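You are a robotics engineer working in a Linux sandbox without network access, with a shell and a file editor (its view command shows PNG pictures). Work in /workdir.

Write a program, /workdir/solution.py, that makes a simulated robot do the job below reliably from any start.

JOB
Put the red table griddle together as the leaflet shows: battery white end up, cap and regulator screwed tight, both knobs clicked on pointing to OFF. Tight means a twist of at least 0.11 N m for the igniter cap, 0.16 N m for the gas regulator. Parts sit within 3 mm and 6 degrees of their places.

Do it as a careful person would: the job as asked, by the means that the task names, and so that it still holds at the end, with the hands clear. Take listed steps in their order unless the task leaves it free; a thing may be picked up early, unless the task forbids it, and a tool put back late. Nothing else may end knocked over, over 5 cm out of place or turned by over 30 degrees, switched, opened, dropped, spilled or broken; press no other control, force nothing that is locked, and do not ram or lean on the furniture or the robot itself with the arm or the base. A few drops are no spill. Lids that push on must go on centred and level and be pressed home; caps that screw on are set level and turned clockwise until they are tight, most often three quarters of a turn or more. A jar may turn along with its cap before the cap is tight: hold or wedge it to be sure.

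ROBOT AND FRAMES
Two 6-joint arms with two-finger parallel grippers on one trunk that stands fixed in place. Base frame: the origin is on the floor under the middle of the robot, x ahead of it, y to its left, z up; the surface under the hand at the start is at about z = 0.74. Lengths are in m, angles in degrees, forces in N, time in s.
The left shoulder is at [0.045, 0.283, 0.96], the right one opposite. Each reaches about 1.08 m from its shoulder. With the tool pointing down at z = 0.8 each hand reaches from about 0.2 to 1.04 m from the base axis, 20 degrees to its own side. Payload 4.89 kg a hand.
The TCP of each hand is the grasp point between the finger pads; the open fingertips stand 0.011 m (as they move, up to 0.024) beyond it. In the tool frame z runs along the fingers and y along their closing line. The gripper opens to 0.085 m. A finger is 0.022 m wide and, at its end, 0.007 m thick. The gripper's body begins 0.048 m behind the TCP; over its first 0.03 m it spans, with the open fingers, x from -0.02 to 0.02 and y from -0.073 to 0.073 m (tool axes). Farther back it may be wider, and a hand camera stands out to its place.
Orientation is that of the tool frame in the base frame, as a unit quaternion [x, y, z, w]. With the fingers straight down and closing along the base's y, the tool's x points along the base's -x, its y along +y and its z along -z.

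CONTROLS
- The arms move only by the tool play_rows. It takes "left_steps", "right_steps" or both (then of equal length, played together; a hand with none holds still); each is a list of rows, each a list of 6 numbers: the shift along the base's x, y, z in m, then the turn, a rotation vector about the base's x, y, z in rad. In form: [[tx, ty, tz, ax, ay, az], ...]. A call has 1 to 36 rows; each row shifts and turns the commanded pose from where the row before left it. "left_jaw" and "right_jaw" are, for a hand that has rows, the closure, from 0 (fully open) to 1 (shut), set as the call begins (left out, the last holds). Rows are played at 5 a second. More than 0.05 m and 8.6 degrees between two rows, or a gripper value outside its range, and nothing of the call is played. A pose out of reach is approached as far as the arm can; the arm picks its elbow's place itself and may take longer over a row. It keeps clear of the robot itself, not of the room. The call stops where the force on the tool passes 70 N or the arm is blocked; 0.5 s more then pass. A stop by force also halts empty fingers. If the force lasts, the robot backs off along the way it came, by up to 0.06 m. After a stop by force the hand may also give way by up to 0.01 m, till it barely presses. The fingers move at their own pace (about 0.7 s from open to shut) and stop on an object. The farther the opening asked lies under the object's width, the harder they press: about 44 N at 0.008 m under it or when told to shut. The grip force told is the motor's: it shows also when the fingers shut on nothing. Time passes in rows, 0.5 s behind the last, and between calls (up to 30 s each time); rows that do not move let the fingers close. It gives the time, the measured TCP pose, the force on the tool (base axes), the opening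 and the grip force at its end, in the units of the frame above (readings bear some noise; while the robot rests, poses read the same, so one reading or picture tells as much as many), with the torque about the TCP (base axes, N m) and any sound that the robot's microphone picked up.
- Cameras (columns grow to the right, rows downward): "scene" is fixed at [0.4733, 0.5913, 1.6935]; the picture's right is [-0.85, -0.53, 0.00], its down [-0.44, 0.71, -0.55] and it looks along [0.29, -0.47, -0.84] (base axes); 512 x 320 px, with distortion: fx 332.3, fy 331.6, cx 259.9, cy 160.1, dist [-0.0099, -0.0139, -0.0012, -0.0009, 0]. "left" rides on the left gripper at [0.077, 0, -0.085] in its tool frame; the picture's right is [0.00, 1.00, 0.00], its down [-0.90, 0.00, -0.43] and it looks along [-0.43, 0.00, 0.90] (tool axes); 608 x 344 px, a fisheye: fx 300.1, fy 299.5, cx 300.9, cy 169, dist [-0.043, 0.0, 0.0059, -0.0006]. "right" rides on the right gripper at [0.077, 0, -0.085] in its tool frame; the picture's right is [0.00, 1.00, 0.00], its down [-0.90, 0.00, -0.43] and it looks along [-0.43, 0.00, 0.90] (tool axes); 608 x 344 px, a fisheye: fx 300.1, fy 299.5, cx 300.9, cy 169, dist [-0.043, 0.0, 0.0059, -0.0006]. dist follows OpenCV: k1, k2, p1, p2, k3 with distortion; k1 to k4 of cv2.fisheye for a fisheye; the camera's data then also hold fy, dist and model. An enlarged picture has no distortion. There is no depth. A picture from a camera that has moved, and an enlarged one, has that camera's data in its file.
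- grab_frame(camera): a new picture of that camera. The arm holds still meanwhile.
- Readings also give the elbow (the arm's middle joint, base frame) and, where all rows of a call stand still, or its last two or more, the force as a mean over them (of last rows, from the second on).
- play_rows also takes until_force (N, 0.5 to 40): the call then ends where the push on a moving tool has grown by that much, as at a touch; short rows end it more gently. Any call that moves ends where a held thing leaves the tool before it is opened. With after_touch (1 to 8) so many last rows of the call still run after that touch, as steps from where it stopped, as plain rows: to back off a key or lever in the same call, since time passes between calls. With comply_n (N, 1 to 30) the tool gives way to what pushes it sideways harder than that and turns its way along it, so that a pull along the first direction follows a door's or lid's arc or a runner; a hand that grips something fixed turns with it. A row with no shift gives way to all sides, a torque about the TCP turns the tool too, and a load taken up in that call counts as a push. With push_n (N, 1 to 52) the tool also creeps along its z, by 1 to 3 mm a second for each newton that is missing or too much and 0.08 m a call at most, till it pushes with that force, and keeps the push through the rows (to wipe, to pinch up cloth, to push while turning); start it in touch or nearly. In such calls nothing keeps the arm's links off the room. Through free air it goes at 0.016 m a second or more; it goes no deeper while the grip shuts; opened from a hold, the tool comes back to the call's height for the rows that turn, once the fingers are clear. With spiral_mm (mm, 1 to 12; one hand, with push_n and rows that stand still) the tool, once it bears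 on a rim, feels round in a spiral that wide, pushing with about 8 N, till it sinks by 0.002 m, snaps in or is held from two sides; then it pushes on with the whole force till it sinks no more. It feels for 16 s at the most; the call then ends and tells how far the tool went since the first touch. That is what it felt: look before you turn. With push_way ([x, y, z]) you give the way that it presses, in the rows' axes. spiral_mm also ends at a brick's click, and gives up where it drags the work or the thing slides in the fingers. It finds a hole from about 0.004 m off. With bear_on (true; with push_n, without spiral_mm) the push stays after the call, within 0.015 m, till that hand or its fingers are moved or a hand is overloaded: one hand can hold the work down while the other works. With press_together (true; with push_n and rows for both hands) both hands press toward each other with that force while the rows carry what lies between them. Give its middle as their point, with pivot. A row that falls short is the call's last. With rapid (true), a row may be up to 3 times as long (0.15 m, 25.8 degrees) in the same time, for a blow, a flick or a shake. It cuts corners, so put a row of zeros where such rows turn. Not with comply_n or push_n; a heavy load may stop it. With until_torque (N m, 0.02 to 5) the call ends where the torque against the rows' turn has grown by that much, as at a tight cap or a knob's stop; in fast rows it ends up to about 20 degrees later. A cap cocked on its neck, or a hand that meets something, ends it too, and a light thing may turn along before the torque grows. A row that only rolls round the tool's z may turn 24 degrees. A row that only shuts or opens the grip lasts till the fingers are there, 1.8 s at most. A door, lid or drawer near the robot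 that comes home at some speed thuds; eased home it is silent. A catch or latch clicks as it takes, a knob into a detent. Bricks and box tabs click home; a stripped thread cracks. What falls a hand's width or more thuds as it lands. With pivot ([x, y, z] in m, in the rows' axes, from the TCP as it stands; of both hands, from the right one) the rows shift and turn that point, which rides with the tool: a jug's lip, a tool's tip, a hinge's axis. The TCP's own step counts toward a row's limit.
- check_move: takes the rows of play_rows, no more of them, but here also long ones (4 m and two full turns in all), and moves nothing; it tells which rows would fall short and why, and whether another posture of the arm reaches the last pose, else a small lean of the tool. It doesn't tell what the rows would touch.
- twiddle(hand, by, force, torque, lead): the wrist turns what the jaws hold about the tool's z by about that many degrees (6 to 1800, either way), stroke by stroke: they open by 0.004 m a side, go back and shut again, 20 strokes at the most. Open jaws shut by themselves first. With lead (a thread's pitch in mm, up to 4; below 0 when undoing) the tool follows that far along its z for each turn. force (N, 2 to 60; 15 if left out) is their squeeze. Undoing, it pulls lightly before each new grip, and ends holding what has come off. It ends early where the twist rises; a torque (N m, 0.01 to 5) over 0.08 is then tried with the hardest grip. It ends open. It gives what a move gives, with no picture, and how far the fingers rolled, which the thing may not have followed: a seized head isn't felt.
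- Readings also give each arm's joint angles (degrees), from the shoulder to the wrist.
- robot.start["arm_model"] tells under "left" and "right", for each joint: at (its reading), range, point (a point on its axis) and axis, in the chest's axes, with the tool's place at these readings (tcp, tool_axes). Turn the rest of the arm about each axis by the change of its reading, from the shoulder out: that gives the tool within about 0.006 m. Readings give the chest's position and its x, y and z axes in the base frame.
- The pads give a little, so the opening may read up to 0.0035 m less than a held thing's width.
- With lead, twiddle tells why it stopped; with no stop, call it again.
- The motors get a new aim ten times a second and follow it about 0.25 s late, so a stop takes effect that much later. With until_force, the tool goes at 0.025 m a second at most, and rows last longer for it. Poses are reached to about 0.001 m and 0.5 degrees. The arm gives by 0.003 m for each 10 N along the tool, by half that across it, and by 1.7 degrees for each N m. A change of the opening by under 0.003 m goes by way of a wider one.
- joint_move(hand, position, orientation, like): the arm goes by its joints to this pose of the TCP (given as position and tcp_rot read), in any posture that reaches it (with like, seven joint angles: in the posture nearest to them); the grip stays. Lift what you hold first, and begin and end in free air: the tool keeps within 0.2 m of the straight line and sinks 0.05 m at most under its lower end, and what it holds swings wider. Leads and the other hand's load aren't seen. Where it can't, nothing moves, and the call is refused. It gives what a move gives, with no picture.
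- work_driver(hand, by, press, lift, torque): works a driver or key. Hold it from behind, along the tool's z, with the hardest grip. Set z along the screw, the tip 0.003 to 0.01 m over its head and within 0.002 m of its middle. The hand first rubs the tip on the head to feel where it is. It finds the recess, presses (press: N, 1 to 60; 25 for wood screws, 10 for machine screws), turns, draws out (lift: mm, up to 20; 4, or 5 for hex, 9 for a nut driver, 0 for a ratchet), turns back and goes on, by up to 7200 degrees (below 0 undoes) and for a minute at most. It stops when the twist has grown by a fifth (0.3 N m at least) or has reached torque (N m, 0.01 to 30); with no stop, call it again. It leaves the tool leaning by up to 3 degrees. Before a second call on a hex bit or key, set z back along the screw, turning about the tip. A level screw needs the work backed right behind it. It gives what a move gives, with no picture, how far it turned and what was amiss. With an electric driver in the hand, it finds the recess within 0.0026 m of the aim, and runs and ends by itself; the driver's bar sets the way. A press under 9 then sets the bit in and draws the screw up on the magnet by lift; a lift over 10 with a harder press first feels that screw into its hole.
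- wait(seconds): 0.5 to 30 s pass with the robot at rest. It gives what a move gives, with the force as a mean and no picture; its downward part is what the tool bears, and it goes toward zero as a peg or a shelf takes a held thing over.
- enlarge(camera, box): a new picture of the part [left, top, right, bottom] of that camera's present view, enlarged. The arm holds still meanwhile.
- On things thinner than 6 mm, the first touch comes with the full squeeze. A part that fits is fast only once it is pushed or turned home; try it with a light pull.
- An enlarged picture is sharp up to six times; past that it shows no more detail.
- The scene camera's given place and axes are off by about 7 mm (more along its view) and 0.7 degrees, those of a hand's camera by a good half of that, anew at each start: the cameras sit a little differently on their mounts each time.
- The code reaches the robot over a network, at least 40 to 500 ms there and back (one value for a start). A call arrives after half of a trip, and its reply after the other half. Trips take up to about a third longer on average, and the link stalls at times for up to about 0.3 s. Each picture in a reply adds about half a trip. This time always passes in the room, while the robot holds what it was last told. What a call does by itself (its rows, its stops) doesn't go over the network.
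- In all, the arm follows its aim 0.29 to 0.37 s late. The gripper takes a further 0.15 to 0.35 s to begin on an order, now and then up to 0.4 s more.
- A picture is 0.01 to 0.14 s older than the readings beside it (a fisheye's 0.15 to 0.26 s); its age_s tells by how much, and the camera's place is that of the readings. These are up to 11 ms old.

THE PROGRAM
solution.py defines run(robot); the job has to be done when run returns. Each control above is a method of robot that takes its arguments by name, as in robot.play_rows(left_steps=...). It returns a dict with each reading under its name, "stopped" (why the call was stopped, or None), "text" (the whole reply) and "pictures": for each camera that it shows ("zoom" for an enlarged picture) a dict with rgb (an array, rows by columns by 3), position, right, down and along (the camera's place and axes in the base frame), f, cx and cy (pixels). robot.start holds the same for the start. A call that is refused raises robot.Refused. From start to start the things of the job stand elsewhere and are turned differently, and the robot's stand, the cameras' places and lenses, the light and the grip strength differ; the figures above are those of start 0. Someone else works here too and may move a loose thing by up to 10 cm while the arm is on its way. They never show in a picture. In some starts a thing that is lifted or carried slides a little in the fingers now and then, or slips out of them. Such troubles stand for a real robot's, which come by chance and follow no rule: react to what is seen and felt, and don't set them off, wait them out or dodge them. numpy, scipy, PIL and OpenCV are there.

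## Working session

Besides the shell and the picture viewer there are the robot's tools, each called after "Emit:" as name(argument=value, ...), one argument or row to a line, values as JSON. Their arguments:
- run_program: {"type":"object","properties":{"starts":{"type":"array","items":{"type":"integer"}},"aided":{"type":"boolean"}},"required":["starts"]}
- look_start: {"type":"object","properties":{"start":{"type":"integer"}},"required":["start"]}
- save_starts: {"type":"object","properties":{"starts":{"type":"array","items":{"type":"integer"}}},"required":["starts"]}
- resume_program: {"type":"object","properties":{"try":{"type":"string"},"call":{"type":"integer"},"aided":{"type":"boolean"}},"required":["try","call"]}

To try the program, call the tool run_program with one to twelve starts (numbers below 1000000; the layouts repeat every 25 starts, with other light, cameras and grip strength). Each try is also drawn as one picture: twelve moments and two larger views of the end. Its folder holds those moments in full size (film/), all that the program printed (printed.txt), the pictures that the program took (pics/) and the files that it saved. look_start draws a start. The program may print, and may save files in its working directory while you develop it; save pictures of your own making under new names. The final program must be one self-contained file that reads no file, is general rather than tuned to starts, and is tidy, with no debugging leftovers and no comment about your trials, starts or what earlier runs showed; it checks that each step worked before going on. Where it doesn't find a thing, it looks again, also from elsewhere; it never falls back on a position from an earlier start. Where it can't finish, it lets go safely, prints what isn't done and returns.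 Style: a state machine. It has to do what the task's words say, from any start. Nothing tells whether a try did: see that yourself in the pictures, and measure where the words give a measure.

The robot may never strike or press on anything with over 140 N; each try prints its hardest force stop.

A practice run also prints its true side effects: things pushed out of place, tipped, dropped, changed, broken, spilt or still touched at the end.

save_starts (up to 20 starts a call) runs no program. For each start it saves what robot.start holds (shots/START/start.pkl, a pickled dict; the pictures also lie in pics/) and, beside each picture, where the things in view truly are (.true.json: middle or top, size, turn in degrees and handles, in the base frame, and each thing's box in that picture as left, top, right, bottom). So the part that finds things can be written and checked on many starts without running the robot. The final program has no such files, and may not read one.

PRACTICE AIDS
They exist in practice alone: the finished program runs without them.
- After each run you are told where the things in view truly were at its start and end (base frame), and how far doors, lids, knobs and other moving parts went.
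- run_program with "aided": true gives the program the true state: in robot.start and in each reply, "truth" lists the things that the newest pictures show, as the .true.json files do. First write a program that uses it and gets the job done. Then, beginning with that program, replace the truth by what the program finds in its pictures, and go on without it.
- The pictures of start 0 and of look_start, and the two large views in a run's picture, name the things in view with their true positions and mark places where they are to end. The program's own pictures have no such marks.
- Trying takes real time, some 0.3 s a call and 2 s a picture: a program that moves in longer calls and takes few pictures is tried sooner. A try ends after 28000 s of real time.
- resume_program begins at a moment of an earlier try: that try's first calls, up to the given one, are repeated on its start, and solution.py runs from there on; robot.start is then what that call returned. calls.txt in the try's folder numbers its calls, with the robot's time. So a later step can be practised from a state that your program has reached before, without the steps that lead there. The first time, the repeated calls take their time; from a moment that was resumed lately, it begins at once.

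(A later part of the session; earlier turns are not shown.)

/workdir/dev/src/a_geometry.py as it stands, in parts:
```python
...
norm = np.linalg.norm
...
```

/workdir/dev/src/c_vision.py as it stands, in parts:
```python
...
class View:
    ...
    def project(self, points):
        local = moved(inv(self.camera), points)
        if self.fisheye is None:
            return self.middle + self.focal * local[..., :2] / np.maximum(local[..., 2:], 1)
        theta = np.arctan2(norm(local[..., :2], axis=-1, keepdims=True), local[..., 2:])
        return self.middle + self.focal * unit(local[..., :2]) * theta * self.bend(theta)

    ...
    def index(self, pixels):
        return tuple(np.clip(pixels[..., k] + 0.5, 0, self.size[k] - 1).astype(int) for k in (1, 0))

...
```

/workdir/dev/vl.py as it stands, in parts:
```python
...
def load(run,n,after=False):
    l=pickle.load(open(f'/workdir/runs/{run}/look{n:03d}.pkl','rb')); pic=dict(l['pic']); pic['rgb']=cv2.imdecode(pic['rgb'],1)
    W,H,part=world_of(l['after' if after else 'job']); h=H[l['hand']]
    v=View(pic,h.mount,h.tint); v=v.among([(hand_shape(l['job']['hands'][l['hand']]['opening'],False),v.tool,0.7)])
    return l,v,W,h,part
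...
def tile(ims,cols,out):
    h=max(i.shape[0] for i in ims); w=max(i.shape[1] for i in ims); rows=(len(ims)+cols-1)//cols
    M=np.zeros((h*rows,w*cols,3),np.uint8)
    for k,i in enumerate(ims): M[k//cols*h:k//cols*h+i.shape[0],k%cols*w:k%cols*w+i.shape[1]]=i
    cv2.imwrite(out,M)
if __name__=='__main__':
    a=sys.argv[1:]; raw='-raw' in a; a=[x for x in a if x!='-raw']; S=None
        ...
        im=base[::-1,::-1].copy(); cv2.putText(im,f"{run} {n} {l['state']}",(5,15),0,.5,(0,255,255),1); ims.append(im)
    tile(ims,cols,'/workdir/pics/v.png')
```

Emit:
run_program(
  starts=[29,31,33,34,35,36,25,27],
  aided=true,
)

```text
start 29: the program ran to its end; ended at 494 s after 231 calls; force stops 0; side effects: none; picture: runs/017_start29/film.png
truly, at the start (base frame, m): table griddle body middle [0.779, 0.079, 0.781], turned -87.0 degrees; burner tube middle [0.804, -0.118, 0.749], turned -94.0 degrees; burner tube middle [0.74, -0.182, 0.749], turned -90.0 degrees; igniter battery middle [0.94, -0.173, 0.771], turned -90.0 degrees; short wind guard middle [0.92, 0.435, 0.772], turned -106.0 degrees; short wind guard middle [0.958, 0.424, 0.772], turned -106.0 degrees; long wind guard middle [0.996, 0.413, 0.772], turned -106.0 degrees; drip cup middle [0.976, -0.279, 0.76], turned -109.0 degrees; small cooking plate middle [0.748, 0.407, 0.759], turned -89.0 degrees; control knob middle [0.674, -0.261, 0.75], turned -69.0 degrees; control knob middle [0.735, -0.33, 0.75], turned -85.0 degrees; igniter cap middle [0.872, -0.171, 0.75], turned -69.0 degrees; gas regulator middle [0.897, -0.312, 0.765], turned -97.0 degrees
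truly, at the end (base frame, m): table griddle body middle [0.779, 0.079, 0.781], turned -87.0 degrees; burner tube middle [0.797, -0.009, 0.765], turned 93.0 degrees; burner tube middle [0.787, 0.139, 0.783], turned -87.0 degrees; igniter battery middle [0.914, -0.123, 0.747], turned -121.0 degrees; short wind guard middle [0.846, 0.361, 0.741], turned -86.0 degrees; short wind guard middle [1.017, 0.247, 0.741], turned 29.0 degrees; long wind guard middle [0.994, 0.294, 0.752], turned -152.0 degrees; drip cup middle [0.928, -0.242, 0.765], turned -73.0 degrees; small cooking plate middle [0.755, 0.37, 0.759], turned -89.0 degrees; control knob middle [0.653, -0.099, 0.75], turned 50.0 degrees; control knob middle [0.655, 0.115, 0.798], turned -87.0 degrees; igniter cap middle [0.652, 0.182, 0.803], turned -65.0 degrees; gas regulator middle [0.801, -0.309, 0.765], turned -110.0 degrees; guard block middle [0.958, 0.423, 0.75], turned -106.0 degrees; orange napkin middle [0.725, -0.641, 0.746]
GRASP: the gas regulator is not in the fingers
SKIPPED gas regulator 90
The griddle is put together.
clock 493.9 calls 231 cpu 93

start 31: the program ran to its end; ended at 518 s after 243 calls; force stops 0; side effects: none; picture: runs/017_start31/film.png
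truly, at the start (base frame, m): table griddle body middle [0.882, 0.077, 0.781], turned -89.0 degrees; burner tube middle [0.784, -0.111, 0.749], turned -94.0 degrees; burner tube middle [0.703, -0.165, 0.749], turned -91.0 degrees; igniter battery middle [0.919, -0.153, 0.771], turned -71.0 degrees; short wind guard middle [0.946, 0.4, 0.772], turned -86.0 degrees; short wind guard middle [0.986, 0.403, 0.772], turned -86.0 degrees; long wind guard middle [1.026, 0.406, 0.772], turned -86.0 degrees; drip cup middle [0.921, -0.227, 0.76], turned -92.0 degrees; small cooking plate middle [0.749, 0.431, 0.759], turned -88.0 degrees; control knob middle [0.65, -0.25, 0.75], turned -91.0 degrees; control knob middle [0.709, -0.356, 0.75], turned -122.0 degrees; igniter cap middle [0.823, -0.182, 0.75], turned -111.0 degrees; gas regulator middle [0.843, -0.34, 0.765], turned -117.0 degrees; orange napkin middle [0.725, -0.641, 0.746]
truly, at the end (base frame, m): table griddle body middle [0.804, 0.076, 0.781], turned -89.0 degrees; burner tube middle [0.823, -0.113, 0.749], turned -86.0 degrees; burner tube middle [0.702, -0.171, 0.749], turned -93.0 degrees; igniter battery middle [0.809, -0.026, 0.763], turned 3.0 degrees; short wind guard middle [0.838, 0.26, 0.741], turned -7.0 degrees; short wind guard middle [0.983, 0.402, 0.772], turned -86.0 degrees; long wind guard middle [1.028, 0.406, 0.772], turned -86.0 degrees; drip cup middle [0.931, -0.1, 0.76], turned -88.0 degrees; small cooking plate middle [0.805, 0.367, 0.76], turned -88.0 degrees; control knob middle [0.73, -0.122, 0.752], turned 7.0 degrees; control knob middle [0.698, -0.235, 0.75], turned 129.0 degrees; igniter cap middle [0.77, -0.007, 0.766], turned -40.0 degrees; gas regulator middle [0.684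, -0.036, 0.821], turned -117.0 degrees; guard block middle [0.985, 0.403, 0.75], turned -86.0 degrees; orange napkin middle [0.725, -0.641, 0.746]
The griddle is put together.
clock 517.6 calls 243 cpu 71

start 33: the program ran to its end; ended at 550 s after 242 calls; force stops 0; side effects: none; picture: runs/017_start33/film.png
truly, at the start (base frame, m): table griddle body middle [0.791, 0.079, 0.781], turned -96.0 degrees; burner tube middle [0.756, -0.119, 0.749], turned -92.0 degrees; burner tube middle [0.775, -0.177, 0.749], turned -84.0 degrees; igniter battery middle [0.92, -0.18, 0.771], turned -89.0 degrees; short wind guard middle [0.927, 0.394, 0.772], turned -82.0 degrees; short wind guard middle [0.966, 0.399, 0.772], turned -82.0 degrees; long wind guard middle [1.006, 0.404, 0.772], turned -82.0 degrees; drip cup middle [0.983, -0.261, 0.76], turned -102.0 degrees; small cooking plate middle [0.722, 0.449, 0.759], turned -96.0 degrees; control knob middle [0.649, -0.255, 0.75], turned -40.0 degrees; control knob middle [0.761, -0.344, 0.75], turned -143.0 degrees; igniter cap middle [0.775, -0.276, 0.75], turned -70.0 degrees; gas regulator middle [0.867, -0.307, 0.765], turned -89.0 degrees; battery holder middle [0.92, -0.18, 0.75], turned -89.0 degrees
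truly, at the end (base frame, m): table griddle body middle [0.791, 0.079, 0.781], turned -96.0 degrees; burner tube middle [0.809, 0.106, 0.765], turned -94.0 degrees; burner tube middle [0.787, -0.07, 0.749], turned 84.0 degrees; igniter battery middle [0.875, -0.108, 0.747], turned 135.0 degrees; short wind guard middle [0.82, 0.221, 0.8], turned -6.0 degrees; short wind guard middle [0.966, 0.399, 0.772], turned -82.0 degrees; long wind guard middle [1.0, 0.346, 0.761], turned -83.0 degrees; drip cup middle [0.962, -0.078, 0.765], turned -109.0 degrees; small cooking plate middle [0.764, 0.325, 0.799], turned -100.0 degrees; control knob middle [0.649, -0.255, 0.75], turned -38.0 degrees; control knob middle [0.676, 0.136, 0.798], turned -96.0 degrees; igniter cap middle [0.852, -0.237, 0.75], turned -62.0 degrees; gas regulator middle [0.87, -0.34, 0.758], turned -149.0 degrees; guard block middle [0.963, 0.398, 0.75], turned -82.0 degrees; orange napkin middle [0.725, -0.641, 0.746]; leaflet middle [1.135, 0.052, 0.873], turned -92.0 degrees
GRASP: the igniter cap is not in the fingers
SKIPPED igniter cap 80
GRASP: the short guard is not in the fingers
SKIPPED short guard 169
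The griddle is put together.
clock 549.8 calls 242 cpu 73

start 34: the program ran to its end; ended at 457 s after 216 calls; force stops 0; side effects: none; picture: runs/017_start34/film.png
truly, at the start (base frame, m): table griddle body middle [0.8, 0.104, 0.781], turned -92.0 degrees; burner tube middle [0.788, -0.109, 0.749], turned -88.0 degrees; burner tube middle [0.799, -0.16, 0.749], turned -87.0 degrees; igniter battery middle [0.935, -0.112, 0.771], turned -100.0 degrees; short wind guard middle [0.882, 0.432, 0.772], turned -81.0 degrees; short wind guard middle [0.922, 0.438, 0.772], turned -81.0 degrees; long wind guard middle [0.961, 0.445, 0.772], turned -81.0 degrees; drip cup middle [0.937, -0.237, 0.76], turned -105.0 degrees; small cooking plate middle [0.727, 0.443, 0.759], turned -93.0 degrees; control knob middle [0.663, -0.201, 0.75], turned -60.0 degrees; control knob middle [0.662, -0.267, 0.75], turned -148.0 degrees; igniter cap middle [0.836, -0.285, 0.75], turned -89.0 degrees; gas regulator middle [0.87, -0.355, 0.765], turned -118.0 degrees; orange napkin middle [0.725, -0.641, 0.746]
truly, at the end (base frame, m): table griddle body middle [0.8, 0.106, 0.781], turned -92.0 degrees; burner tube middle [0.785, -0.065, 0.749], turned -95.0 degrees; burner tube middle [0.809, 0.046, 0.783], turned -92.0 degrees; igniter battery middle [0.895, -0.055, 0.747], turned 59.0 degrees; short wind guard middle [0.835, 0.353, 0.743], turned -92.0 degrees; short wind guard middle [0.9, 0.289, 0.741], turned -20.0 degrees; long wind guard middle [0.957, 0.434, 0.761], turned -79.0 degrees; drip cup middle [0.89, -0.086, 0.767], turned -62.0 degrees; small cooking plate middle [0.824, 0.104, 0.827], turned -92.0 degrees; control knob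 middle [0.669, -0.073, 0.75], turned -63.0 degrees; control knob middle [0.662, -0.175, 0.757], turned 157.0 degrees; igniter cap middle [0.833, -0.288, 0.75], turned -83.0 degrees; gas regulator middle [0.676, -0.001, 0.821], turned -119.0 degrees; leaflet middle [1.106, -0.039, 0.873], turned -84.0 degrees; battery holder middle [0.932, -0.134, 0.75], turned -88.0 degrees; guard block middle [0.922, 0.439, 0.75], turned -81.0 degrees
The griddle is put together.
clock 456.4 calls 216 cpu 71

start 35: the program ran to its end; ended at 492 s after 233 calls; force stops 0; side effects: none; picture: runs/017_start35/film.png
truly, at the start (base frame, m): table griddle body middle [0.868, 0.082, 0.781], turned -97.0 degrees; burner tube middle [0.775, -0.124, 0.749], turned -85.0 degrees; burner tube middle [0.758, -0.187, 0.749], turned -94.0 degrees; igniter battery middle [0.938, -0.172, 0.771], turned -77.0 degrees; short wind guard middle [0.879, 0.408, 0.772], turned -96.0 degrees; short wind guard middle [0.919, 0.404, 0.772], turned -96.0 degrees; long wind guard middle [0.958, 0.399, 0.772], turned -96.0 degrees; drip cup middle [1.015, -0.188, 0.76], turned -117.0 degrees; small cooking plate middle [0.725, 0.439, 0.759], turned -95.0 degrees; control knob middle [0.771, -0.244, 0.75], turned -63.0 degrees; control knob middle [0.707, -0.338, 0.75], turned -122.0 degrees; igniter cap middle [0.89, -0.252, 0.75], turned -74.0 degrees; gas regulator middle [0.837, -0.359, 0.765], turned -86.0 degrees
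truly, at the end (base frame, m): table griddle body middle [0.792, 0.092, 0.781], turned -97.0 degrees; burner tube middle [0.839, -0.136, 0.749], turned -74.0 degrees; burner tube middle [0.812, 0.149, 0.783], turned -97.0 degrees; igniter battery middle [0.805, -0.029, 0.781], turned -76.0 degrees; short wind guard middle [0.822, 0.236, 0.8], turned -8.0 degrees; short wind guard middle [0.941, 0.399, 0.764], turned -97.0 degrees; long wind guard middle [0.946, 0.384, 0.761], turned -97.0 degrees; drip cup middle [0.989, -0.142, 0.76], turned -114.0 degrees; small cooking plate middle [0.752, 0.437, 0.759], turned -94.0 degrees; control knob middle [0.667, 0.065, 0.798], turned -92.0 degrees; control knob middle [0.786, -0.347, 0.75], turned -114.0 degrees; igniter cap middle [0.686, 0.217, 0.803], turned -81.0 degrees; gas regulator middle [0.836, -0.361, 0.765], turned -77.0 degrees; guard block middle [0.92, 0.404, 0.75], turned -97.0 degrees; orange napkin middle [0.725, -0.641, 0.746]
GRASP: the knob is not in the fingers
SKIPPED knob 126
The griddle is put together.
clock 491.4 calls 233 cpu 82

start 36: the program ran to its end; ended at 529 s after 259 calls; force stops 0; side effects: none; picture: runs/017_start36/film.png
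truly, at the start (base frame, m): table griddle body middle [0.812, 0.082, 0.781], turned -91.0 degrees; burner tube middle [0.712, -0.123, 0.749], turned -95.0 degrees; burner tube middle [0.755, -0.181, 0.749], turned -88.0 degrees; igniter battery middle [0.915, -0.128, 0.771], turned -85.0 degrees; short wind guard middle [0.926, 0.385, 0.772], turned -95.0 degrees; short wind guard middle [0.966, 0.381, 0.772], turned -95.0 degrees; long wind guard middle [1.005, 0.377, 0.772], turned -95.0 degrees; drip cup middle [0.995, -0.27, 0.76], turned -54.0 degrees; small cooking plate middle [0.728, 0.454, 0.759], turned -85.0 degrees; control knob middle [0.734, -0.248, 0.75], turned -45.0 degrees; control knob middle [0.888, -0.302, 0.75], turned -91.0 degrees; igniter cap middle [0.792, -0.27, 0.75], turned -105.0 degrees; gas regulator middle [0.818, -0.331, 0.765], turned -89.0 degrees; battery holder middle [0.915, -0.128, 0.75], turned -85.0 degrees
truly, at the end (base frame, m): table griddle body middle [0.799, 0.084, 0.781], turned -91.0 degrees; burner tube middle [0.772, 0.018, 0.798], turned -96.0 degrees; burner tube middle [0.7, -0.121, 0.749], turned -92.0 degrees; igniter battery middle [0.882, -0.074, 0.747], turned -110.0 degrees; short wind guard middle [0.933, 0.356, 0.764], turned -114.0 degrees; short wind guard middle [0.948, 0.317, 0.761], turned -119.0 degrees; long wind guard middle [0.958, 0.242, 0.741], turned 177.0 degrees; drip cup middle [0.98, -0.229, 0.76], turned -19.0 degrees; small cooking plate middle [0.77, 0.398, 0.759], turned -88.0 degrees; control knob middle [0.7, -0.191, 0.757], turned -25.0 degrees; control knob middle [0.858, -0.232, 0.75], turned -88.0 degrees; igniter cap middle [0.818, -0.155, 0.754], turned -82.0 degrees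; gas regulator middle [0.774, -0.214, 0.765], turned -70.0 degrees; guard block middle [0.964, 0.38, 0.75], turned -95.0 degrees; orange napkin middle [0.725, -0.641, 0.746]
AIM: the burner tube is not made out in the fingers
SKIPPED burner tube 60
The griddle is put together.
clock 528.4 calls 259 cpu 106

start 25: the program ran to its end; ended at 461 s after 231 calls; force stops 0; side effects: none; picture: runs/017_start25/film.png
truly, at the start (base frame, m): table griddle body middle [0.84, 0.076, 0.781], turned -87.0 degrees; burner tube middle [0.78, -0.115, 0.749], turned -90.0 degrees; burner tube middle [0.774, -0.185, 0.749], turned -92.0 degrees; igniter battery middle [0.899, -0.192, 0.771], turned -94.0 degrees; short wind guard middle [0.886, 0.366, 0.772], turned -93.0 degrees; short wind guard middle [0.926, 0.364, 0.772], turned -93.0 degrees; long wind guard middle [0.966, 0.361, 0.772], turned -93.0 degrees; drip cup middle [1.0, -0.214, 0.76], turned -90.0 degrees; small cooking plate middle [0.736, 0.441, 0.759], turned -93.0 degrees; control knob middle [0.787, -0.248, 0.75], turned -86.0 degrees; control knob middle [0.731, -0.345, 0.75], turned -88.0 degrees; igniter cap middle [0.94, -0.247, 0.75], turned -98.0 degrees; gas regulator middle [0.937, -0.323, 0.765], turned -85.0 degrees; battery holder middle [0.899, -0.192, 0.75], turned -94.0 degrees; orange napkin middle [0.725, -0.641, 0.746]; blue tea towel middle [0.922, -0.641, 0.749]
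truly, at the end (base frame, m): table griddle body middle [0.803, 0.078, 0.781], turned -87.0 degrees; burner tube middle [0.813, 0.138, 0.783], turned -87.0 degrees; burner tube middle [0.82, 0.02, 0.783], turned -87.0 degrees; igniter battery middle [0.899, -0.191, 0.771], turned -83.0 degrees; short wind guard middle [0.88, 0.274, 0.764], turned -122.0 degrees; short wind guard middle [0.846, 0.163, 0.783], turned -87.0 degrees; long wind guard middle [0.91, 0.12, 0.8], turned -87.0 degrees; drip cup middle [0.992, -0.234, 0.76], turned -91.0 degrees; small cooking plate middle [0.784, 0.266, 0.807], turned -90.0 degrees; control knob middle [0.713, -0.067, 0.796], turned -65.0 degrees; control knob middle [0.68, 0.114, 0.798], turned -80.0 degrees; igniter cap middle [0.853, -0.119, 0.75], turned 103.0 degrees; gas regulator middle [0.689, -0.039, 0.821], turned -82.0 degrees; guard block middle [0.906, 0.364, 0.75], turned -93.0 degrees; leaflet middle [1.163, 0.183, 0.873], turned -88.0 degrees; orange napkin middle [0.725, -0.641, 0.746]
The griddle is put together.
clock 461.1 calls 231 cpu 59

start 27: the program ran to its end; ended at 501 s after 240 calls; force stops 0; side effects: none; picture: runs/017_start27/film.png
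truly, at the start (base frame, m): table griddle body middle [0.875, 0.084, 0.781], turned -88.0 degrees; burner tube middle [0.774, -0.122, 0.749], turned -94.0 degrees; burner tube middle [0.69, -0.175, 0.749], turned -90.0 degrees; igniter battery middle [0.929, -0.148, 0.771], turned -93.0 degrees; short wind guard middle [0.93, 0.368, 0.772], turned -80.0 degrees; short wind guard middle [0.969, 0.375, 0.772], turned -80.0 degrees; long wind guard middle [1.009, 0.382, 0.772], turned -80.0 degrees; drip cup middle [1.016, -0.238, 0.76], turned -59.0 degrees; small cooking plate middle [0.743, 0.463, 0.759], turned -92.0 degrees; control knob middle [0.751, -0.231, 0.75], turned -48.0 degrees; control knob middle [0.676, -0.289, 0.75], turned -137.0 degrees; igniter cap middle [0.91, -0.229, 0.75], turned -88.0 degrees; gas regulator middle [0.847, -0.36, 0.765], turned -89.0 degrees
truly, at the end (base frame, m): table griddle body middle [0.804, 0.084, 0.781], turned -88.0 degrees; burner tube middle [0.789, -0.113, 0.749], turned 76.0 degrees; burner tube middle [0.818, 0.026, 0.783], turned -88.0 degrees; short wind guard middle [0.811, 0.229, 0.8], turned 2.0 degrees; short wind guard middle [0.918, 0.239, 0.741], turned -11.0 degrees; long wind guard middle [1.039, 0.388, 0.753], turned -80.0 degrees; drip cup middle [0.971, -0.118, 0.76], turned -70.0 degrees; small cooking plate middle [0.828, 0.085, 0.827], turned -88.0 degrees; control knob middle [0.682, 0.124, 0.798], turned -92.0 degrees; control knob middle [0.664, -0.148, 0.75], turned -48.0 degrees; igniter cap middle [0.802, -0.039, 0.766], turned -83.0 degrees; gas regulator middle [0.686, -0.029, 0.821], turned -83.0 degrees; leaflet middle [1.161, 0.077, 0.873], turned -89.0 degrees; battery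 holder middle [0.926, -0.15, 0.75], turned -90.0 degrees; guard block middle [0.968, 0.376, 0.75], turned -80.0 degrees; orange napkin middle [0.725, -0.641, 0.746]
CARRY: the knob is not in the fingers
SKIPPED knob 143
The griddle is put together.
clock 501.2 calls 240 cpu 107
```

```bash
cd /workdir/dev; cat > drops.py <<'E'
from vl import *
import re,ast
def cases(pat='017'):
    out=[]
    for f in sorted(glob.glob(f'/workdir/runs/{pat}*/log.txt')):
        run=f.split('/')[3]; cur=None
        for l in open(f):
            if l.startswith('DROPPED'): cur=dict(run=run,name=l[8:l.index('[')].strip(),at=np.array(l[l.index('[')+1:l.index(']')].split(),float),looks=[],truth=None); out.append(cur)
            elif re.match('[A-Z]+ #',l): cur=None
            elif cur and ' look ' in l: cur['looks'].append(int(l.split()[0][1:]))
            elif cur and l.startswith('TRUTH'):
                t=ast.literal_eval(l[6:])
                if t: cur['truth']=np.r_[np.array(t[0][1])*1000,t[0][2]]
    return out
def crop(v,c,r,S=210):
    u=v.project(c[None])[0]; k=r*v.focal[0]/norm(c-v.eye); M=np.float32([[-k*2/S,0,u[0]+k],[0,-k*2/S,u[1]+k]])
    return np.clip(cv2.warpAffine(v.rgb[...,::-1],M,(S,S),flags=cv2.INTER_LINEAR|cv2.WARP_INVERSE_MAP)*1.3,0,255).astype(np.uint8),M
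if __name__=='__main__':
    C=cases(); pickle.dump(C,open('drops.pkl','wb')); ims=[]
    order=['burner','battery','cap','regulator','knob','guard','cup','plate']
    for i,c in sorted(enumerate(C),key=lambda x:[k for k,o in enumerate(order) if o in x[1]['name']][0]):
        l,v,W,h,p=load(c['run'],c['looks'][-2])
        ctr=c['truth'][:3] if c['truth'] is not None else c['at']*[1,1,0]+[0,0,750]
        im,_=crop(v,ctr,max(55,p.shape.radius*1.25),168); cv2.putText(im,f"{i} {c['run'][-2:]} {'?' if c['truth'] is None else int(ctr[2]-740)}",(3,12),0,.45,(0,255,255)); ims.append(im)
    print(len(C)); tile(ims,9,'/workdir/pics/v.png')
E
python drops.py
```

```text
67
```

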